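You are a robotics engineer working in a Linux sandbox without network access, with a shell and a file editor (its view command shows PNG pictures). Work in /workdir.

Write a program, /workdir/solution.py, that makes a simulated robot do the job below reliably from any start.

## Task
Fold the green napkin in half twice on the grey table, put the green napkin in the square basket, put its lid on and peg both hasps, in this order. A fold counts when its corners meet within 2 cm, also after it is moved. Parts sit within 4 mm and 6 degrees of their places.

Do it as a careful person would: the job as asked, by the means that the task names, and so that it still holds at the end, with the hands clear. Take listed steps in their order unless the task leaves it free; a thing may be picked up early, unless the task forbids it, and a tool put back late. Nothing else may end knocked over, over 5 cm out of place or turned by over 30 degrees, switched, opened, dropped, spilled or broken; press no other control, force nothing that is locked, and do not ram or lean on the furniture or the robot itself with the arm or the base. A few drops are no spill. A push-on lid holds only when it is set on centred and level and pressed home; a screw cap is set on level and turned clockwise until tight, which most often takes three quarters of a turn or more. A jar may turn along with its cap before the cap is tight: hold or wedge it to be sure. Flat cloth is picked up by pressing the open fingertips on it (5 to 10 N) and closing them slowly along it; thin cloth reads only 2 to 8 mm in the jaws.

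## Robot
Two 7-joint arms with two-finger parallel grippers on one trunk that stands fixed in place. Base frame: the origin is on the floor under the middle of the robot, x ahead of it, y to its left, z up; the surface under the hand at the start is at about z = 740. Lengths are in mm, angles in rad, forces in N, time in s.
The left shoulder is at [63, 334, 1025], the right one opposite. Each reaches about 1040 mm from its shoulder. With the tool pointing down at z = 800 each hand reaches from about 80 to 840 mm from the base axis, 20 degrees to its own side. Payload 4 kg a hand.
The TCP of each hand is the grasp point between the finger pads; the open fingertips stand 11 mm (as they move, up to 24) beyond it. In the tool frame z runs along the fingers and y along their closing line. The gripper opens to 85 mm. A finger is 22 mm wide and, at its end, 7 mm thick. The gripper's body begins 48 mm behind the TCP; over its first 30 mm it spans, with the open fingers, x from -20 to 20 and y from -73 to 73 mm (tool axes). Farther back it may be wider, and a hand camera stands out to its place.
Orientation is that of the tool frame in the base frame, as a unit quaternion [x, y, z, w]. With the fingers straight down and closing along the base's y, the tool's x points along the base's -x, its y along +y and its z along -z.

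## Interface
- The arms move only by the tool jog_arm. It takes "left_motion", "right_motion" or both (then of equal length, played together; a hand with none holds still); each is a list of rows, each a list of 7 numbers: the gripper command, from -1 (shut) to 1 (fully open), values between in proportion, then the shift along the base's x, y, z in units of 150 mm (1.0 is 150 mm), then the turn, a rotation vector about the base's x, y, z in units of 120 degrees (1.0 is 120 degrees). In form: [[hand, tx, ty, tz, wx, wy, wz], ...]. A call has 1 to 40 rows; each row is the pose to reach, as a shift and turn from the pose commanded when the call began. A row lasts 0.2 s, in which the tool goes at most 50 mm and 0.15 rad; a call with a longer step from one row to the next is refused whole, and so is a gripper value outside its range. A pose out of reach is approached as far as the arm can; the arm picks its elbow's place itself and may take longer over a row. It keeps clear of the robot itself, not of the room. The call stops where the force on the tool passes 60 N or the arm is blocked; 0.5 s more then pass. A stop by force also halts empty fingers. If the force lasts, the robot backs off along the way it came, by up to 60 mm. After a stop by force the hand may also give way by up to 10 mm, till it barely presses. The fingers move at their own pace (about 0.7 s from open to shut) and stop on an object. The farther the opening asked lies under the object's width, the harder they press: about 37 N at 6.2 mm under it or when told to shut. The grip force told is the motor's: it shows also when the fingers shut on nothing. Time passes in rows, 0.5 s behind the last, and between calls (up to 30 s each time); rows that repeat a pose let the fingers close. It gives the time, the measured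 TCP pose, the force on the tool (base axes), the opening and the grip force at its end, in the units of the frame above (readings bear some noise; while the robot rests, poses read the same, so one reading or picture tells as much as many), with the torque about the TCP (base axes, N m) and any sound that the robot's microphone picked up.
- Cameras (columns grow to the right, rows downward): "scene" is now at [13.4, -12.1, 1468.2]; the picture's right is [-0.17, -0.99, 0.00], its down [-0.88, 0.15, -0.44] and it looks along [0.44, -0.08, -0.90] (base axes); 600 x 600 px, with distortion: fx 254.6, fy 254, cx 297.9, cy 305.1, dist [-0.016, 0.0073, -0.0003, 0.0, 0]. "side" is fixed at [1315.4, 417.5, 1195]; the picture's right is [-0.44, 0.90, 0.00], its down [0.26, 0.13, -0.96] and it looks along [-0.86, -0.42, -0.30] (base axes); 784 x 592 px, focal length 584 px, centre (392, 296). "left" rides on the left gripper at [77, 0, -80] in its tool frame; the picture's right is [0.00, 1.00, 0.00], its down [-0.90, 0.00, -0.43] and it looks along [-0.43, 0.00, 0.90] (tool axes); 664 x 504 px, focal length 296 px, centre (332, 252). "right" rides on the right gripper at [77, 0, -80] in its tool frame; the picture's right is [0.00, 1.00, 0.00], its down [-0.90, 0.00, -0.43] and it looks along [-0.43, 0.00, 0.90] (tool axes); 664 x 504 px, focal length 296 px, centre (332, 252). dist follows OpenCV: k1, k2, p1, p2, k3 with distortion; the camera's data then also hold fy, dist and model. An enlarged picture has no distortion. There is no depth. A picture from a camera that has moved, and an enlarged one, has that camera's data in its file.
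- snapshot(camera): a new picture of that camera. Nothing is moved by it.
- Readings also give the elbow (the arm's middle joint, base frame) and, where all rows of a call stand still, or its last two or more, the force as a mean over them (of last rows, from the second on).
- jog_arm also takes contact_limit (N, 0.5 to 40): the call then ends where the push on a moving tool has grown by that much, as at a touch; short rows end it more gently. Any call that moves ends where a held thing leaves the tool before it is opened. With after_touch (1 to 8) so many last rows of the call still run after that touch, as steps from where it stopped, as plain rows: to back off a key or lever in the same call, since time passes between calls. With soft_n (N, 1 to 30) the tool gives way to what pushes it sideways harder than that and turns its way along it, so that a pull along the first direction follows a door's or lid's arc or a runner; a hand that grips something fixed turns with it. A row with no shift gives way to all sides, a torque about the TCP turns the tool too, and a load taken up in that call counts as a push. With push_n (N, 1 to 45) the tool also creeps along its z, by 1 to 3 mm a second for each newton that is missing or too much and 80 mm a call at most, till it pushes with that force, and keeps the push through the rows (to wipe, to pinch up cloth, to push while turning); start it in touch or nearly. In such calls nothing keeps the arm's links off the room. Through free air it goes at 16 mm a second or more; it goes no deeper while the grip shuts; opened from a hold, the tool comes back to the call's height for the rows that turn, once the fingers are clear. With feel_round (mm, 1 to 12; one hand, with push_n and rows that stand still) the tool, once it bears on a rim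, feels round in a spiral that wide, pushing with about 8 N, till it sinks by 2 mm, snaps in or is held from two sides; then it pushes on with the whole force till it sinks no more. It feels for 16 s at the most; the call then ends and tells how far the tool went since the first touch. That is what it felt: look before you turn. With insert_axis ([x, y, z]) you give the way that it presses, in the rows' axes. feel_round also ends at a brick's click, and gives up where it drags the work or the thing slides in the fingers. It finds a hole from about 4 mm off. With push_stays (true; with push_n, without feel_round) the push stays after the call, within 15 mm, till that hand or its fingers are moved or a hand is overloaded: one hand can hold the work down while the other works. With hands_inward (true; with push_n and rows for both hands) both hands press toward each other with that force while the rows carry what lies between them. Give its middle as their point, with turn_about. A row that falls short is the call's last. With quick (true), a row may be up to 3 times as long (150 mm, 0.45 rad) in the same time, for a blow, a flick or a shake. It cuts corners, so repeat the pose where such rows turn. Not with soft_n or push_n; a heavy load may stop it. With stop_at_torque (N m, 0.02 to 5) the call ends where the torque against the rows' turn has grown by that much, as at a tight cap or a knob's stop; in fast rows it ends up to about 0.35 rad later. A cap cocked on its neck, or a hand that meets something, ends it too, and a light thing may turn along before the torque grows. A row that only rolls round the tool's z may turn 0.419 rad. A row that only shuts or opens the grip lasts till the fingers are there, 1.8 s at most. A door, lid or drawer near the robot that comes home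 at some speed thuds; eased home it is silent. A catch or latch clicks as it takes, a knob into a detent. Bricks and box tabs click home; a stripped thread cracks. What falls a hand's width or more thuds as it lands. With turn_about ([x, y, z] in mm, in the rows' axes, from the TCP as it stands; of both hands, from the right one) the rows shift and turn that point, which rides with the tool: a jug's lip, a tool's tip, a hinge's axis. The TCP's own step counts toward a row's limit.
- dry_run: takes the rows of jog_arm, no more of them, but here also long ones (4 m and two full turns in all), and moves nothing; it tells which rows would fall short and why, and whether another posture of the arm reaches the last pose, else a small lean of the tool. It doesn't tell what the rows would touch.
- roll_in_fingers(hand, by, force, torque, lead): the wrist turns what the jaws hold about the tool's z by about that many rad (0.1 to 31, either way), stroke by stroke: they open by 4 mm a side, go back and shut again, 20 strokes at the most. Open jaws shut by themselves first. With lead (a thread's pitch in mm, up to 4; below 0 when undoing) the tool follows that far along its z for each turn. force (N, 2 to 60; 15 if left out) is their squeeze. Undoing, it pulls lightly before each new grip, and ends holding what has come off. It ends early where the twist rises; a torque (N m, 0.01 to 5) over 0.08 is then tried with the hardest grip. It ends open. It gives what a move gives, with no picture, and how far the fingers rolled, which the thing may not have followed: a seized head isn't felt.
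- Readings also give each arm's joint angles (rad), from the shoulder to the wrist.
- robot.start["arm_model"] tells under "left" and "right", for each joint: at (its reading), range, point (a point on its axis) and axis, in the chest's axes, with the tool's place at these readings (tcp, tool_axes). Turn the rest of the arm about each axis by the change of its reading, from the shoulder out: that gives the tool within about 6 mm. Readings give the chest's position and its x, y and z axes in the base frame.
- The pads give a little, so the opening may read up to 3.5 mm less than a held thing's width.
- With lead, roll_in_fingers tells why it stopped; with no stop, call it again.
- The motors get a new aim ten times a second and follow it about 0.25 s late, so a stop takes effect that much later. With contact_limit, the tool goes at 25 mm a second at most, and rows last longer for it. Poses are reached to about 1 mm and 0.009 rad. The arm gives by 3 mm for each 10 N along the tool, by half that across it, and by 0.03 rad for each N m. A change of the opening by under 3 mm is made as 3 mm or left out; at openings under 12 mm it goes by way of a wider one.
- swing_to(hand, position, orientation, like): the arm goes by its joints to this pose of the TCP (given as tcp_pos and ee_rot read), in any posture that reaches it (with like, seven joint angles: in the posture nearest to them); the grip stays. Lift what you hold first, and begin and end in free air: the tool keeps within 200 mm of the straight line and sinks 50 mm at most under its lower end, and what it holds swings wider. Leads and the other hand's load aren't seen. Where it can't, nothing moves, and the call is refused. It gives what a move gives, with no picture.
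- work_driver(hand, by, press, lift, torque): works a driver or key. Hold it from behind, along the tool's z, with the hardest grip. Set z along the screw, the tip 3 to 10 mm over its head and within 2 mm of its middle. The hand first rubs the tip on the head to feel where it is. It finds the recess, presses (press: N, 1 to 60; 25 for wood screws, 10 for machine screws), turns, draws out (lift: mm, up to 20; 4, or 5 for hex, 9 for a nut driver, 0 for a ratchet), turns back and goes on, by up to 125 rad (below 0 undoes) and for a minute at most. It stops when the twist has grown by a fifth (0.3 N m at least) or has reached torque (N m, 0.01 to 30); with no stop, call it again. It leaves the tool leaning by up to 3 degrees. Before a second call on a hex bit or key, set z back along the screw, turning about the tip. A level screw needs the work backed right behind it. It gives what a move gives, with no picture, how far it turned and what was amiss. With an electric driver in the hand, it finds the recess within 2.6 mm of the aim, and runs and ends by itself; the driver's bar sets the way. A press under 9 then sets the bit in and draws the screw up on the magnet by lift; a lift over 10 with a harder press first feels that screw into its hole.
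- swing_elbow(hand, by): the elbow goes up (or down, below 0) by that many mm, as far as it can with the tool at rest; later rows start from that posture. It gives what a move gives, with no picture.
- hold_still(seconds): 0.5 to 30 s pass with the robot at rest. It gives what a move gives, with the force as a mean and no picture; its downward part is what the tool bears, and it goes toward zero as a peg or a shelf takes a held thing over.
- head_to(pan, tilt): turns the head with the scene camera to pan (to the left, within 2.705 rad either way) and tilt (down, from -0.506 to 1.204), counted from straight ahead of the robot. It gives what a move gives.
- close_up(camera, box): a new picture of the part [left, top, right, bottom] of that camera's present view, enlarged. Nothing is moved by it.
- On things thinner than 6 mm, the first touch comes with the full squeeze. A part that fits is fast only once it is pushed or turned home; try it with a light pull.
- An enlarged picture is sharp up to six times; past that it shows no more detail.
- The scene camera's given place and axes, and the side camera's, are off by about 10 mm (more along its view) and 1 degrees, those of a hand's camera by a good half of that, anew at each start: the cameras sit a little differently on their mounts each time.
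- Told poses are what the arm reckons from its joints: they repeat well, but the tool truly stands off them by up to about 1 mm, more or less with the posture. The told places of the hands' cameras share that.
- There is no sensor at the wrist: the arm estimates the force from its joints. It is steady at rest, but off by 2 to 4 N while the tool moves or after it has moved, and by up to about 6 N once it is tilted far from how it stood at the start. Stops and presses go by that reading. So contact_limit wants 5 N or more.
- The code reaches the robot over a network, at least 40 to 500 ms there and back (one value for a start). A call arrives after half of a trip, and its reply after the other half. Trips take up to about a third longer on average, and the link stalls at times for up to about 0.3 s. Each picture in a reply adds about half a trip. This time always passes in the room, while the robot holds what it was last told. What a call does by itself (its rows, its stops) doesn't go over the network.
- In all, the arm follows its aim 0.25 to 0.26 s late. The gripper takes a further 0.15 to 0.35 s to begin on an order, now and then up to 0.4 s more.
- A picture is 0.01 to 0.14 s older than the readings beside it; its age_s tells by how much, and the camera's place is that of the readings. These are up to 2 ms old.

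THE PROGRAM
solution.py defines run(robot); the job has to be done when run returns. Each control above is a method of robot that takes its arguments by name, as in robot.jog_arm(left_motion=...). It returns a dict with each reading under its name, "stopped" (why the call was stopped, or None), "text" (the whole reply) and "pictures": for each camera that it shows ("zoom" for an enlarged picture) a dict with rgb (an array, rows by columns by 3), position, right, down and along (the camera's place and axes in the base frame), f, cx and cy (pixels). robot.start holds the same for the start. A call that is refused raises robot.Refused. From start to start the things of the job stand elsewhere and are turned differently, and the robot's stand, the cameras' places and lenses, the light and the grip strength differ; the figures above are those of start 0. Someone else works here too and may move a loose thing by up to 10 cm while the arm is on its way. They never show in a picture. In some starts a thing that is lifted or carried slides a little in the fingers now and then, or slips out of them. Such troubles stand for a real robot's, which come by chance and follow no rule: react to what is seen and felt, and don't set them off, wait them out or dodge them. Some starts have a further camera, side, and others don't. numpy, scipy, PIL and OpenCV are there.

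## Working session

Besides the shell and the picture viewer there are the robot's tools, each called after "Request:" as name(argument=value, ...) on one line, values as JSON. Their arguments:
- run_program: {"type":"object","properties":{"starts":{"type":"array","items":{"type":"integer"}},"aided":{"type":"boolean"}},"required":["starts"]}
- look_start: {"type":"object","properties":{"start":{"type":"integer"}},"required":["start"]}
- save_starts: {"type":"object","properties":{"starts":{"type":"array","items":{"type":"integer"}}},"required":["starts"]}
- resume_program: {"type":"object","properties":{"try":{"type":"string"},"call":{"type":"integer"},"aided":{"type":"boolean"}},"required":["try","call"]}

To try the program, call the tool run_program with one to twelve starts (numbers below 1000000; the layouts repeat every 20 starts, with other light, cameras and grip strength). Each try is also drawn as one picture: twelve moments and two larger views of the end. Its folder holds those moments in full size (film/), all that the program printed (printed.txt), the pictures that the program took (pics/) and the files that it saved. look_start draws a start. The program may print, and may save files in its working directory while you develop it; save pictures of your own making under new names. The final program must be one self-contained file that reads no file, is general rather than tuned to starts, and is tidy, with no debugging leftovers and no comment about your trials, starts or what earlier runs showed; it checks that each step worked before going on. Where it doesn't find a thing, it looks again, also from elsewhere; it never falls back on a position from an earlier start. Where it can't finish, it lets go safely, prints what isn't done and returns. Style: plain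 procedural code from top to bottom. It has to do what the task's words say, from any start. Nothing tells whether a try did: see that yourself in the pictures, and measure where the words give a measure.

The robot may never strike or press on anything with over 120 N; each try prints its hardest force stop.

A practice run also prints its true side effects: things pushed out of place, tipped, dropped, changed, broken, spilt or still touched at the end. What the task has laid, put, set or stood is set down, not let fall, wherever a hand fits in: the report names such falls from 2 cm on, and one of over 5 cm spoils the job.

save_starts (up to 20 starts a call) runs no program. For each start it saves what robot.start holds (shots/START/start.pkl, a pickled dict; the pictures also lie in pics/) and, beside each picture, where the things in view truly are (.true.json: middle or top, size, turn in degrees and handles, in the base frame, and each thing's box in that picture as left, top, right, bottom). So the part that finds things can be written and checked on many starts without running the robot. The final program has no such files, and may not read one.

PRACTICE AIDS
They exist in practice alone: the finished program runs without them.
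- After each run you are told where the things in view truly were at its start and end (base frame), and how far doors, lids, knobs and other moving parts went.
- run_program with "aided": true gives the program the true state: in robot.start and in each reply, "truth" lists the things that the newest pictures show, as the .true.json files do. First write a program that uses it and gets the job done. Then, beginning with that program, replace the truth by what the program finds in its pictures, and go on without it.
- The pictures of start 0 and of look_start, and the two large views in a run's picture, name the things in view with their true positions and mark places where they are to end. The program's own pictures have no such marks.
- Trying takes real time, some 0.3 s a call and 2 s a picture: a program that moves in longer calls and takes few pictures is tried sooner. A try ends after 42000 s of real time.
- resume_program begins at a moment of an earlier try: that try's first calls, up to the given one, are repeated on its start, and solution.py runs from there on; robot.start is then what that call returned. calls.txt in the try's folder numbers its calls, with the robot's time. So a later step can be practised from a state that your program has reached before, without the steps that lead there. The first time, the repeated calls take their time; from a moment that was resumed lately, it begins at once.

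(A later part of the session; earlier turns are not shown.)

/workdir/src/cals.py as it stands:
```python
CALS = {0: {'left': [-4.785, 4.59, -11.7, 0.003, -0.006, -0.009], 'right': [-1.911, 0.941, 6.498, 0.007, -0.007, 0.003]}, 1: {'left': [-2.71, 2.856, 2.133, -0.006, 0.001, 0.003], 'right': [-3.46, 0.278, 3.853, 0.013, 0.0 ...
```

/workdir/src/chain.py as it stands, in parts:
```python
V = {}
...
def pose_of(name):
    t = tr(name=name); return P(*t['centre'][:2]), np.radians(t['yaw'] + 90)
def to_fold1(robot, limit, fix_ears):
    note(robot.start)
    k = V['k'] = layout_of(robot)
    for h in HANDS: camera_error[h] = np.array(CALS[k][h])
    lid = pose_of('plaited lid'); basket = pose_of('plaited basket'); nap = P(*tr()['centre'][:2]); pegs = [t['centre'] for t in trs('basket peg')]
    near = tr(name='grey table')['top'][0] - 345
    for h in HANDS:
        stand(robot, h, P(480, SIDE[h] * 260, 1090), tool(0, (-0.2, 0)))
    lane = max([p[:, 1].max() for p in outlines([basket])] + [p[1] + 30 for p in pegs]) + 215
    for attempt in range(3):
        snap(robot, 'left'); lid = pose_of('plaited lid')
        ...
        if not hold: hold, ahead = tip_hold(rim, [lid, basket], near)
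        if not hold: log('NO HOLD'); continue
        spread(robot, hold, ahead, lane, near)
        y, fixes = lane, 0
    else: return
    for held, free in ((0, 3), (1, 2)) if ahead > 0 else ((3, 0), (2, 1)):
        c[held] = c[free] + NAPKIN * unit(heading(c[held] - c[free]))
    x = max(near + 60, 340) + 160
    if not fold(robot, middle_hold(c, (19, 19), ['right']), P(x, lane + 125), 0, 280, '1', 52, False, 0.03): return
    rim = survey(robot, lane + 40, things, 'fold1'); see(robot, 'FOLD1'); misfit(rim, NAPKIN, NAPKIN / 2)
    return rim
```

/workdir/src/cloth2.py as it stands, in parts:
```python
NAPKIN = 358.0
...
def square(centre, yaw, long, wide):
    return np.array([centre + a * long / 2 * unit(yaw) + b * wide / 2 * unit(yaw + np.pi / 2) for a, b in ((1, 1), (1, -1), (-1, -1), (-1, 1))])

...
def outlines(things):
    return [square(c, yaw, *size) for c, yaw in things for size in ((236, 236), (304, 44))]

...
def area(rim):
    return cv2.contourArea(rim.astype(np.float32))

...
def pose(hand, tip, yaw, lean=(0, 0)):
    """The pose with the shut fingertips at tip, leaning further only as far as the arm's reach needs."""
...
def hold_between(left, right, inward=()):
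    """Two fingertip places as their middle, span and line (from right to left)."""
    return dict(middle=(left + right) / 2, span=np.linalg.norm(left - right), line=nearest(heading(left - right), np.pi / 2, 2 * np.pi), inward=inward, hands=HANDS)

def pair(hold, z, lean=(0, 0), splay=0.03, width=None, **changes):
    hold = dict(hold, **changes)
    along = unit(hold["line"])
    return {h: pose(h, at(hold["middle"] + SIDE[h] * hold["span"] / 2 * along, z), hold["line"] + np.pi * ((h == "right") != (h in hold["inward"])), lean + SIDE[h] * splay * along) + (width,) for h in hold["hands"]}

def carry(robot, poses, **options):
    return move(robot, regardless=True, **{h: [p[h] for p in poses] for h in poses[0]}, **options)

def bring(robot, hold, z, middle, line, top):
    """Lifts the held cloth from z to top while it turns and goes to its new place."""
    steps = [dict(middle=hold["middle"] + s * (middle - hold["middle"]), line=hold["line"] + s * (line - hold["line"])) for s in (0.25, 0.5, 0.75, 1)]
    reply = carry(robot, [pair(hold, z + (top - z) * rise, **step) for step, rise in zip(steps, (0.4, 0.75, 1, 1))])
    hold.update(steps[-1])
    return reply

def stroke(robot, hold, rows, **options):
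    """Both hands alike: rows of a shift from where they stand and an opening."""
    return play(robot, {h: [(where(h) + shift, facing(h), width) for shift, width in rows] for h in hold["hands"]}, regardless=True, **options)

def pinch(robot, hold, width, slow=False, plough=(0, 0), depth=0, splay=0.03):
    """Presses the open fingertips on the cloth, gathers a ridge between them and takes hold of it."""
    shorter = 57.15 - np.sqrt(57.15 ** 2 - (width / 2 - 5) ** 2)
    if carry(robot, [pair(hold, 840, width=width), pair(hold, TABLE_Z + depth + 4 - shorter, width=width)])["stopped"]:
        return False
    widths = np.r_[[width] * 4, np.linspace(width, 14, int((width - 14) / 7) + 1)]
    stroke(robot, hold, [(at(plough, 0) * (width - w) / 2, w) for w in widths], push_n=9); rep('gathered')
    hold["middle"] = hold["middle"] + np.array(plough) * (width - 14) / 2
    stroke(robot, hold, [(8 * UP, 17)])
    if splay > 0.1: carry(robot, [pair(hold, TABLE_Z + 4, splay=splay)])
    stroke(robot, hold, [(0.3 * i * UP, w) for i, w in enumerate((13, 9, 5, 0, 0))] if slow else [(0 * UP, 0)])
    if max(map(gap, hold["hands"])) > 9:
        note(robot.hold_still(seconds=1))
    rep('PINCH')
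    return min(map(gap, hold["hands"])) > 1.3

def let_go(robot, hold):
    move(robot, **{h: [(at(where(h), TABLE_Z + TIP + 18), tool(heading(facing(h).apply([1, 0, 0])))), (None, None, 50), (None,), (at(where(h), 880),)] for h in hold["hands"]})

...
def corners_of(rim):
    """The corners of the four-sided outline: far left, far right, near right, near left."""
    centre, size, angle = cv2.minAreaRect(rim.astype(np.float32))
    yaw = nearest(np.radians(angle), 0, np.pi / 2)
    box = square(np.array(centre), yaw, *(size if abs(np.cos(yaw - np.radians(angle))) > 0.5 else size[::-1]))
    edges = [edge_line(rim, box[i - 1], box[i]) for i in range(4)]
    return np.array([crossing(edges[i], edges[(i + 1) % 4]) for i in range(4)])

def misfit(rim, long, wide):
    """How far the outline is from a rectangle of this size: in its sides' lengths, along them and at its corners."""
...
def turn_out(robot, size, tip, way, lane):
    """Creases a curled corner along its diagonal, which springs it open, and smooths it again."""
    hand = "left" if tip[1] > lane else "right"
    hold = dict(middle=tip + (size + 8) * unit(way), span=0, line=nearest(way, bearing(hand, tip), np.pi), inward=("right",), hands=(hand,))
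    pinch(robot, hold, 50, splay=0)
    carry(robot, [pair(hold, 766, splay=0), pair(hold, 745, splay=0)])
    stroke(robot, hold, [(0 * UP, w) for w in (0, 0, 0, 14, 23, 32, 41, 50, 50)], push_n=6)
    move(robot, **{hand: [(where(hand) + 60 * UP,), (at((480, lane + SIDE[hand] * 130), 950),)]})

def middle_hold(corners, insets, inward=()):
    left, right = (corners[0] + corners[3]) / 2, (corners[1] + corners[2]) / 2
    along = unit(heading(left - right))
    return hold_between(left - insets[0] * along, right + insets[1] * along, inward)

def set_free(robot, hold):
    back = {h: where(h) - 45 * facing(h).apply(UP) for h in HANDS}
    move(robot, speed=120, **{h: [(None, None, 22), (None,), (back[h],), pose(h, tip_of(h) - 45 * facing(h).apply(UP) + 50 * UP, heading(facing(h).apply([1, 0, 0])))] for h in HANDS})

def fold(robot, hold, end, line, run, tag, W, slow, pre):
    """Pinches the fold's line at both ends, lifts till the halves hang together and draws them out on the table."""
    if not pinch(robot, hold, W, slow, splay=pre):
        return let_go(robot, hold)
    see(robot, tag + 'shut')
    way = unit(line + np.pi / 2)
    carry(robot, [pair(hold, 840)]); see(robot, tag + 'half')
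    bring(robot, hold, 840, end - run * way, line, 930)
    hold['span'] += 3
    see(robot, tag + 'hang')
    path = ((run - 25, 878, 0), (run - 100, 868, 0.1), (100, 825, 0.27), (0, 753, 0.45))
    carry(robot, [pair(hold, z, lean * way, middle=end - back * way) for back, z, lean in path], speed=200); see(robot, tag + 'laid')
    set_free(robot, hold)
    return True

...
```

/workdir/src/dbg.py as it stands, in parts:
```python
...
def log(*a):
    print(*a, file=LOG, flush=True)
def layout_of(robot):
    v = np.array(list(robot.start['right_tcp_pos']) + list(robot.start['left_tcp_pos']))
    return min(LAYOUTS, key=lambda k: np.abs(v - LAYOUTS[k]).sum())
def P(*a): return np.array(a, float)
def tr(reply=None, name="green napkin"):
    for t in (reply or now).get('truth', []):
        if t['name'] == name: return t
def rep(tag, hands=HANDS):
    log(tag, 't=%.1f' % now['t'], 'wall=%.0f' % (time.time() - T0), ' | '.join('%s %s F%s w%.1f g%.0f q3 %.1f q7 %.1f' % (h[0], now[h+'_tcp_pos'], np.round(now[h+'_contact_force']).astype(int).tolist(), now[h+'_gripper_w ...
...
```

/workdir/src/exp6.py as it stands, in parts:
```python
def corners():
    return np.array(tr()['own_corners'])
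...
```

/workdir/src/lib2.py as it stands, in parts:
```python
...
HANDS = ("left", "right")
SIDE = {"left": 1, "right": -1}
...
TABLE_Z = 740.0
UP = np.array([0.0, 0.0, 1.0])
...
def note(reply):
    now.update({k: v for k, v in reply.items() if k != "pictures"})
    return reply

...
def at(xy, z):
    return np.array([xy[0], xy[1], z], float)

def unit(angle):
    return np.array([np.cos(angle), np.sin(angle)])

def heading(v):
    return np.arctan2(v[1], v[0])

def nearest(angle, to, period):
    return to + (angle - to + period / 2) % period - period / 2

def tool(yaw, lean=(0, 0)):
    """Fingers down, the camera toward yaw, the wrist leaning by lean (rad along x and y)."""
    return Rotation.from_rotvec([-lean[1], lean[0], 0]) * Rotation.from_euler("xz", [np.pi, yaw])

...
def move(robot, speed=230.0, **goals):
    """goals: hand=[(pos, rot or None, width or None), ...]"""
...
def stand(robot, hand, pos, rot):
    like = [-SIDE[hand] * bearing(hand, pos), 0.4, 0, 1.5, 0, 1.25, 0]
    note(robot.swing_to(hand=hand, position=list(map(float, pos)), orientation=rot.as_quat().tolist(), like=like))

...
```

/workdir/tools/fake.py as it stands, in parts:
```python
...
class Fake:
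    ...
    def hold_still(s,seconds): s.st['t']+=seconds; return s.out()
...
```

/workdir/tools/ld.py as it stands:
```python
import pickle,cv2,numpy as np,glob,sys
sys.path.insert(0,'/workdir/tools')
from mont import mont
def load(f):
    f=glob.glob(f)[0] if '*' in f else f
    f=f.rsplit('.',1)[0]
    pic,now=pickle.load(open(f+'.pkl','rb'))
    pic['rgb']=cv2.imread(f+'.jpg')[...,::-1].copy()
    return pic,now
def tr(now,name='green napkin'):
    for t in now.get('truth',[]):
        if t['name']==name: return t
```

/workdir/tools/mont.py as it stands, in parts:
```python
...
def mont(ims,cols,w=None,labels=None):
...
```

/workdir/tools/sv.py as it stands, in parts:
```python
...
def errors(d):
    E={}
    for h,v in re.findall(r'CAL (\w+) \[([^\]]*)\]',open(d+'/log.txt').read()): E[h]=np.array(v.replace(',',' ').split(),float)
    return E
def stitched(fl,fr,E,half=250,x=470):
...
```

View /workdir/v/a.png

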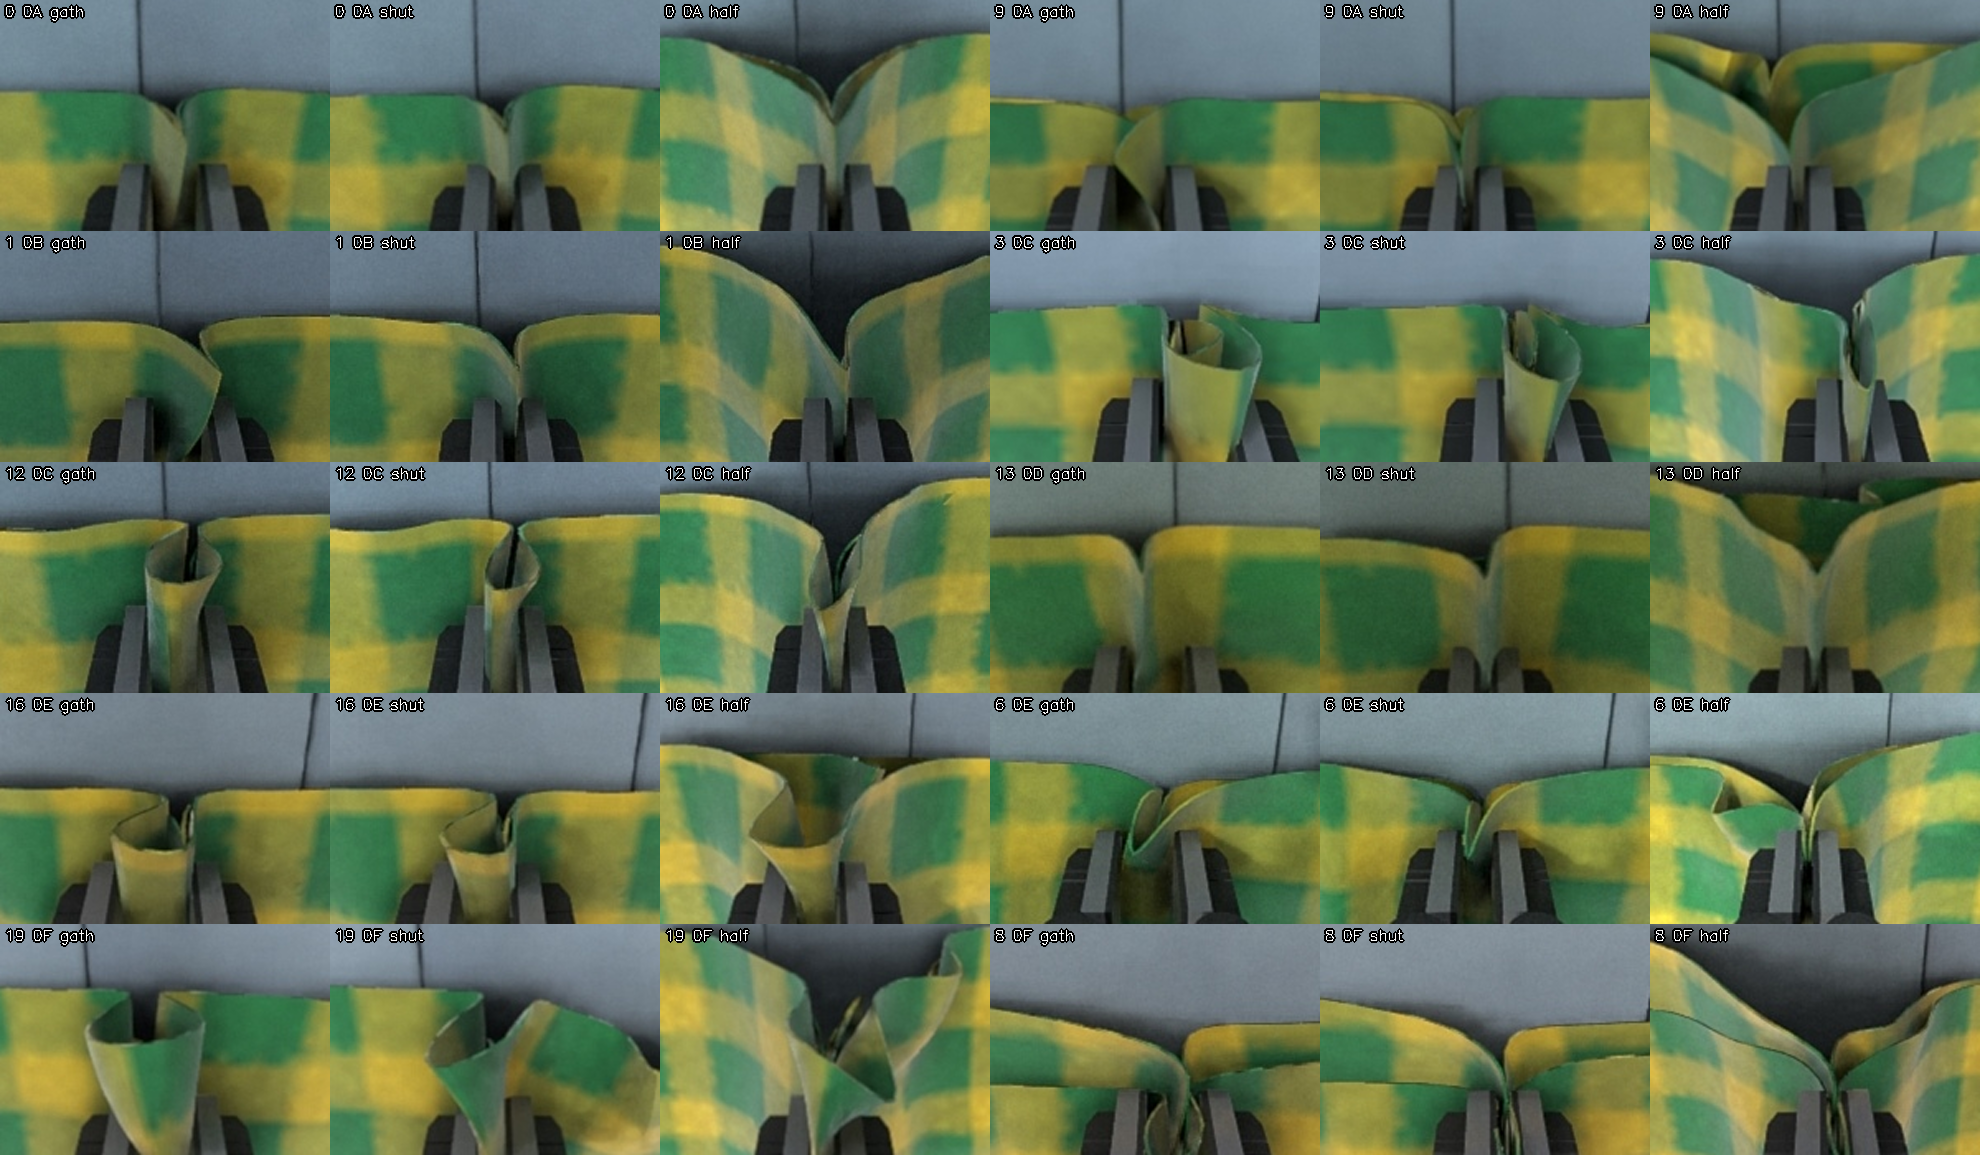

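```bash
cd /workdir; cat > tools/f1.py <<'E'
import sys,glob,re,os
sys.path.insert(0,'/workdir/tools')
from sv import *
exec(open('/workdir/src/cals.py').read())
run=sys.argv[1]; ims=[];L=[]
for s in sys.argv[2:]:
    d=f'/workdir/runs/{run}_start{s}'; E=errors(d) or {h:np.array(v) for h,v in CALS[int(s)].items()}
    fs=sorted(glob.glob(d+'/p*.jpg'),key=lambda f:int(re.search(r'/p(\d+)_',f)[1]))
    i=[i for i,f in enumerate(fs) if '1shut' in f][0]
    j=[i for i,f in enumerate(fs) if 'left_fold1' in f][0]
    ims+=[stitched(fs[i-2],fs[i-1],E,220,500),cv2.resize(cv2.imread(fs[i+2])[60:360,182:482],(441,441)),stitched(fs[j],fs[j+1],E,220,500)];L+=[s]*3
cv2.imwrite('/workdir/v/a.png',mont(ims,6,330,L))
E
python3 tools/f1.py 028 0 9 4 8 10 12 13 19; for s in 0 9 4 8 10 12 13 19; do grep -E "^## (1shut|1hang|FOLD1)" runs/028_start$s/log.txt | sed "s/^##/$s/"; done
```

```text
0 1shut t=105 2.1/37 2.1/37 [[356, -153, 742], [665, -146, 741], [660, 208, 741], [345, 197, 741]] 759.0
0 1hang t=110 2.1/37 2.1/37 [[333, -138, 770], [336, -144, 771], [689, -137, 774], [684, -138, 771]] 947.0
0 FOLD1 t=121 49.9/0 49.9/0 [[335, -9, 741], [332, -10, 742], [684, -11, 743], [684, -10, 742]] 749.0
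9 1shut t=175 2.2/26 2.2/26 [[349, 233, 741], [343, -121, 741], [658, -127, 741], [658, 224, 741]] 759.0
9 1hang t=181 2.2/26 2.2/25 [[694, -89, 770], [341, -107, 764], [332, -107, 767], [680, -94, 772]] 945.0
9 FOLD1 t=191 50.0/0 50.0/0 [[692, 19, 741], [339, 16, 741], [332, 18, 741], [680, 20, 742]] 750.0
4 1shut t=104 2.0/28 2.0/28 [[353, -74, 743], [661, -78, 741], [676, 278, 741], [364, 277, 741]] 767.0
4 1hang t=110 2.0/28 2.0/28 [[336, -60, 773], [325, -77, 780], [675, -59, 752], [685, -63, 789]] 949.0
4 FOLD1 t=119 50.0/0 50.0/0 [[338, 62, 741], [320, 66, 741], [675, 42, 741], [688, 88, 747]] 757.0
8 1shut t=146 2.0/38 2.0/38 [[352, -156, 742], [669, -145, 741], [653, 207, 741], [345, 194, 747]] 761.0
8 1hang t=152 2.0/38 2.0/37 [[312, -115, 773], [336, -124, 770], [687, -139, 794], [662, -128, 755]] 947.0
8 FOLD1 t=163 50.0/0 50.0/0 [[310, -1, 741], [331, -8, 741], [684, 12, 741], [665, -26, 741]] 757.0
10 1shut t=137 2.0/35 2.0/35 [[320, 207, 741], [329, -147, 742], [642, -139, 741], [610, 186, 741]] 762.0
10 1hang t=142 2.0/35 2.0/35 [[692, -112, 771], [338, -131, 765], [338, -135, 769], [666, -120, 785]] 947.0
10 FOLD1 t=152 49.9/0 49.9/0 [[688, -5, 741], [336, -6, 741], [334, -3, 744], [659, 9, 741]] 757.0
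12 1shut t=161 1.9/36 1.9/36 [[676, 307, 741], [364, 282, 741], [394, -72, 741], [682, -25, 741]] 759.0
12 1hang t=167 1.9/36 1.9/35 [[734, -18, 773], [735, -12, 768], [379, -2, 770], [407, -2, 784]] 946.0
12 FOLD1 t=179 50.0/0 50.0/0 [[730, 115, 742], [731, 115, 741], [376, 123, 741], [408, 133, 742]] 761.0
13 1shut t=120 2.1/28 2.1/28 [[626, 222, 750], [306, 231, 741], [311, -93, 741], [598, -109, 741]] 759.0
13 1hang t=126 2.1/28 2.1/27 [[684, -97, 770], [689, -74, 772], [346, -97, 771], [349, -88, 784]] 947.0
13 FOLD1 t=137 49.9/0 49.9/0 [[684, 23, 749], [689, 32, 741], [367, 39, 757], [345, 44, 744]] 760.0
19 1shut t=118 2.0/25 2.0/25 [[368, -283, 741], [649, -258, 741], [642, 98, 741], [346, 55, 741]] 769.0
19 1hang t=124 2.0/25 2.0/25 [[323, -264, 782], [334, -272, 774], [689, -271, 777], [663, -271, 786]] 950.0
19 FOLD1 t=136 50.0/0 50.0/0 [[319, -115, 741], [327, -126, 742], [682, -129, 745], [663, -114, 752]] 759.0
```

View /workdir/v/a.png

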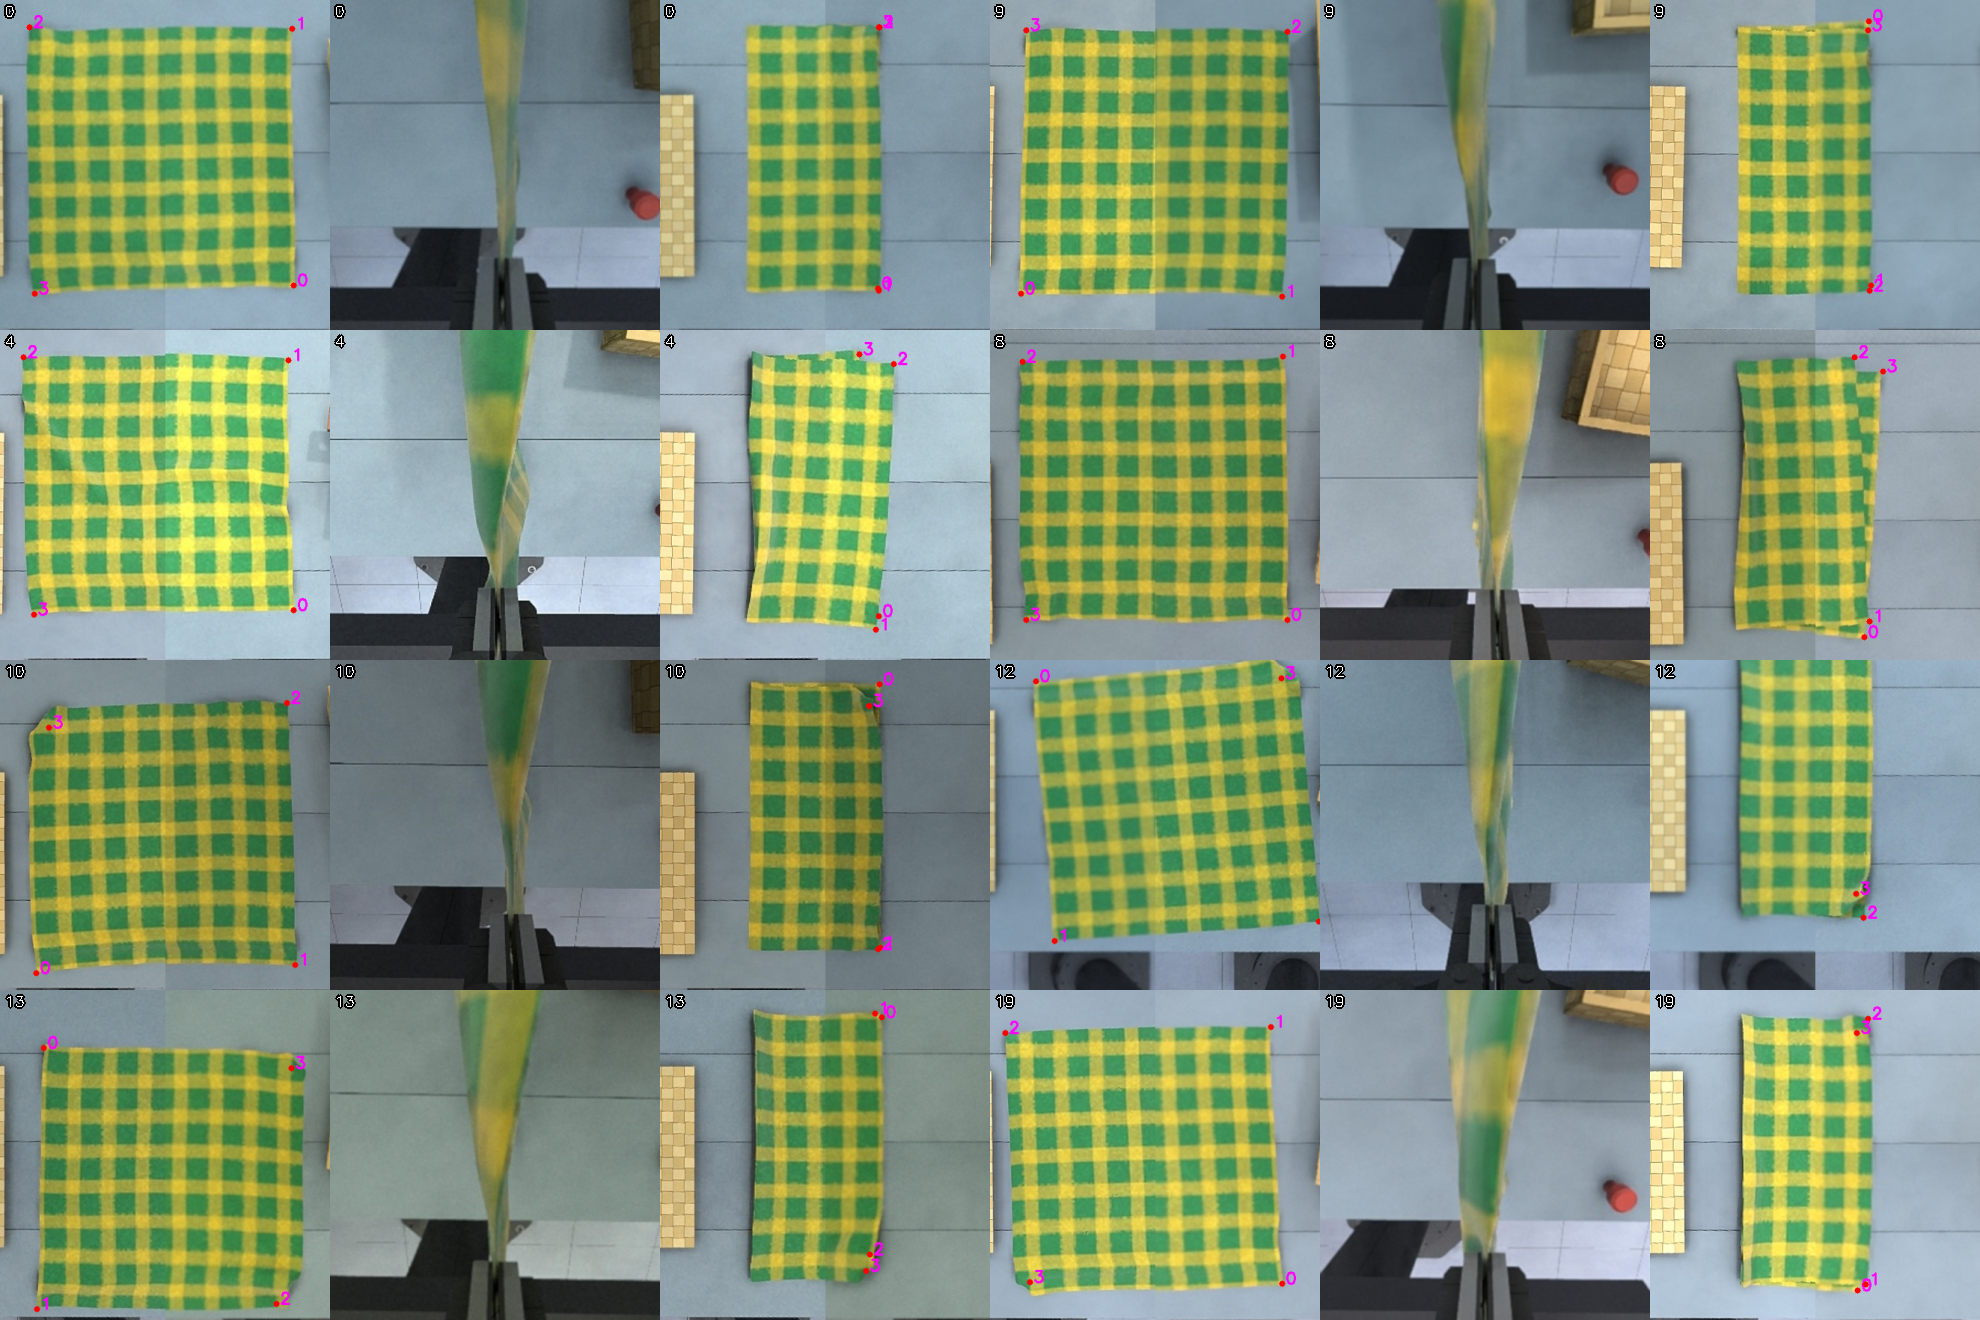

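```bash
cd /workdir; cp src/cloth2.py src/cloth3.py; python3 - <<'E'
s=open('src/cloth3.py').read()
a=s.index('def pair(hold'); b=s.index('def carry(')
s=s[:a]+'''def pair(hold, z, lean=(0, 0), width=None, **changes):
    hold = dict(dict(splay=0.03, across=False), **{**hold, **changes})
    along = unit(hold["line"])
    yaw = {h: hold["line"] + (-np.pi / 2 if hold["across"] else np.pi * ((h == "right") != (h in hold["inward"]))) for h in HANDS}
    return {h: pose(h, at(hold["middle"] + SIDE[h] * hold["span"] / 2 * along, z), yaw[h], lean + SIDE[h] * hold["splay"] * along) + (width,) for h in hold["hands"]}

'''+s[b:]
a=s.index('def pinch(robot'); b=s.index('def let_go(')
s=s[:a]+'''def pinch(robot, hold, width, direct=False, plough=(0, 0), lean=(0, 0), push=9):
    """Presses the open fingertips on the cloth, gathers a ridge between them and takes hold of it."""
    shorter = 57.15 - np.sqrt(57.15 ** 2 - (width / 2 - 5) ** 2)
    if carry(robot, [pair(hold, 830, lean, width), pair(hold, TABLE_Z + 4 - shorter + width / 2 * np.linalg.norm(lean), lean, width)])["stopped"]:
        return False
    widths = np.r_[[width] * 4, np.linspace(width, 14, int((width - 14) / 6) + 1), [7, 0, 0, 0] if direct else []]
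    stroke(robot, hold, [(at(plough, 0) * (width - max(w, 4)) / 2, w) for w in widths], push_n=push); rep('gathered')
    hold["middle"] = hold["middle"] + np.array(plough) * (width - max(widths[-1], 4)) / 2
    if not direct:
        stroke(robot, hold, [(8 * UP, 17)])
        stroke(robot, hold, [(0 * UP, 0)])
    if max(map(gap, hold["hands"])) > 9:
        note(robot.hold_still(seconds=1))
    rep('PINCH')
    return min(map(gap, hold["hands"])) > 1.3

'''+s[b:]
s=s.replace("pinch(robot, hold, 50, splay=0)","hold['splay'] = 0\n    pinch(robot, hold, 50)")
a=s.index('def fold(robot')
s=s[:a]+'''def bite(robot, hand, edge, inward, depth):
    """One hand pins the cloth with one finger and sweeps its edge up against that with the other."""
    hold = dict(middle=edge + (depth - 8) / 2 * inward, span=0, line=heading(-SIDE[hand] * inward), inward=(), hands=(hand,), across=True, splay=0)
    pinch(robot, hold, depth + 8, True, inward, -0.06 * inward)
    carry(robot, [pair(hold, 748, -0.06 * inward), pair(hold, 750, -0.4 * inward)])
    return hold["middle"]

def lay(robot, hold, end, line, run, tag):
    """Lifts till the halves hang together and draws them out on the table."""
    see(robot, tag + 'shut')
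    way = unit(line + np.pi / 2)
    carry(robot, [pair(hold, 770), pair(hold, 840)]); see(robot, tag + 'half')
    bring(robot, hold, 840, end - run * way, line, 930)
    hold['span'] += 2
    see(robot, tag + 'hang')
    path = ((run - 25, 878, 0), (run - 100, 868, 0.1), (100, 825, 0.27), (0, 758 if hold.get('across') else 753, 0.45))
    carry(robot, [pair(hold, z, lean * way, middle=end - back * way) for back, z, lean in path], speed=200); see(robot, tag + 'laid')
    set_free(robot, hold)
    return True

def fold(robot, hold, end, line, run, tag, W, direct):
    if not pinch(robot, hold, W, direct):
        return let_go(robot, hold)
    return lay(robot, hold, end, line, run, tag)

def stow(robot, corners, basket, depth, lean):
    """Takes the folded napkin by its crease and lays it out on the basket's floor."""
    along = unit(heading(corners[3] - corners[2]))
    inward = np.array([along[1], -along[0]])
    hold = hold_between(corners[3] - 24 * along + (depth - 10) / 2 * inward, corners[2] + 24 * along + (depth - 10) / 2 * inward)
    if not pinch(robot, hold, depth + 10, True, inward, -lean * inward):
        return let_go(robot, hold)
    see(robot, 'Tshut')
    carry(robot, [pair(hold, 765, -lean * inward), pair(hold, 850, middle=hold["middle"] + 40 * inward), pair(hold, 955, middle=hold["middle"] + 90 * inward)])
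    hold["middle"] = hold["middle"] + 90 * inward
    see(robot, 'Thang')
    yaw = nearest(basket[1], 0, np.pi / 2)
    bring(robot, hold, 955, basket[0] + 40 * unit(yaw), yaw + np.pi / 2, 955)
    carry(robot, [pair(hold, 895, middle=basket[0] + 92 * unit(yaw))])
    path = ((88, 865, 0), (45, 853, 0.05), (-10, 815, 0.1), (-62, 758, 0.15))
    carry(robot, [pair(hold, z, -lean * unit(yaw), middle=basket[0] + x * unit(yaw)) for x, z, lean in path], speed=150); see(robot, 'Tlaid')
    set_free(robot, hold)
    return True
'''
open('src/cloth3.py','w').write(s)
s=open('src/chain.py').read()
s=s.replace("'1', 52, False, 0.03)","'1', *V['f1'])").replace("def to_fold1(robot, limit, fix_ears):\n    note(robot.start)\n    k = V['k'] = layout_of(robot)","def to_fold1(robot, limit, fix_ears):\n    k = V['k']")
open('src/chain.py','w').write(s)
E
cat > src/exp15.py <<'E'
def run(robot):
    note(robot.start); V['k'] = layout_of(robot); v = STARTS.index(V['k'])
    V.update(f1=[(40, True), (40, False), (44, True)][v % 3], f2='XY'[v % 2], T=[(28, 0.12), (38, 0.12), (30, 0.35)][v // 2 % 3])
    log('layout', V)
    rim = to_fold1(robot, 190, False)
    if rim is None: return
    lane, things = V['lane'], V['things']
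    c = corners_of(rim); end = P(440, np.clip(0, lane - 65, lane + 65))
    if V['f2'] == 'X':
        if not fold(robot, middle_hold(c, (24, 24)), end, np.pi / 2, 290, '2', 42, True): return
    else:
        left, right = (c[0] + c[3]) / 2, (c[1] + c[2]) / 2
        along = unit(heading(left - right))
        move(robot, left=[(at(left + 170 * along, 900), tool(0))], right=[(at(right, 900), tool(0))])
        right = bite(robot, 'right', right, along, 35)
        move(robot, left=[(at(left, 880), tool(0))])
        left = bite(robot, 'left', left, -along, 32)
        hold = dict(hold_between(left, right), across=True, splay=0.4)
        lay(robot, hold, end, np.pi / 2, 290, '2')
    rim = survey(robot, end[1], things, 'fold2'); see(robot, 'FOLD2'); misfit(rim, NAPKIN / 2, NAPKIN / 2)
    if area(rim) > 1.4 * 179 ** 2: return
    if not stow(robot, corners_of(rim), V['basket'], *V['T']): return
    move(robot, left=[(P(480, lane + 100, 1000), tool(1.2))], right=[(at(V['basket'][0], 950), tool(0))])
    see(robot, 'END')
STARTS = [0, 1, 3, 4, 6, 8, 9, 10, 12, 13, 16, 19]
E
cat src/lib2.py src/dbg.py src/cloth3.py src/cals.py src/chain.py src/exp15.py > solution.py
cat > tools/t_fake.py <<'E'
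import sys,os,json; sys.path.insert(0,'/workdir/tools'); os.chdir('/tmp')
from fake import *
exec(open('/workdir/solution.py').read())
snap=lambda *a,**k:None
see=lambda *a,**k:None
def rimof(c,y,a,b):
    q=square(c,y,a,b); return np.concatenate([np.linspace(q[i-1],q[i],200) for i in range(4)])
for k in STARTS:
    T=json.load(open(f'/workdir/shots/{k}/pics/000_scene.true.json'))['things']
    r=Fake(k,T); note(r.start)
    basket=pose_of('plaited basket'); near = tr(name='grey table')['top'][0] - 345
    lane = max([p[:, 1].max() for p in outlines([basket])]) + 215
    def home(y): move(r, **{h: [(at(P(480,y) + (0, SIDE[h] * 130), 1050), tool(SIDE[h] * np.pi / 2), 50)] for h in HANDS})
    def to_fold1(robot,*a):
        for h in HANDS: stand(r,h,P(480, SIDE[h] * 260, 1090), tool(0, (-0.2, 0)))
        home(lane); x = max(near + 60, 340) + 160
        V.update(lane=lane,things=[],basket=basket)
        fold(r, middle_hold(corners_of(rimof(P(500,lane),0.05,358,358)), (19, 19), ['right']), P(x, lane + 125), 0, 280, '1',*V['f1']); home(lane+40)
        return rimof(P(x,lane+60),0,358,179)
    def survey(robot,y,*a):
        home(y); return rimof(P(505,y),0,179,179)
    run(r)
    print(k,round(r.st['t']),len(r.bad),r.bad[::max(1,len(r.bad)//3)])
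E
python3 tools/t_fake.py
```

```text
0 66 0 []
1 80 1 [('right', 27.3, [345.0, 226.0, 817.0], 735, np.float64(-1.09))]
3 67 1 [('right', 26.5, [336.0, 222.0, 816.0], 737, np.float64(-1.1))]
4 80 1 [('right', 26.3, [344.0, 243.0, 818.0], 734, np.float64(-1.1))]
6 67 0 []
8 80 0 []
9 66 1 [('right', 26.3, [347.0, 207.0, 815.0], 735, np.float64(-1.08))]
10 80 0 []
12 67 0 []
13 80 0 []
16 68 0 []
19 81 0 []
```

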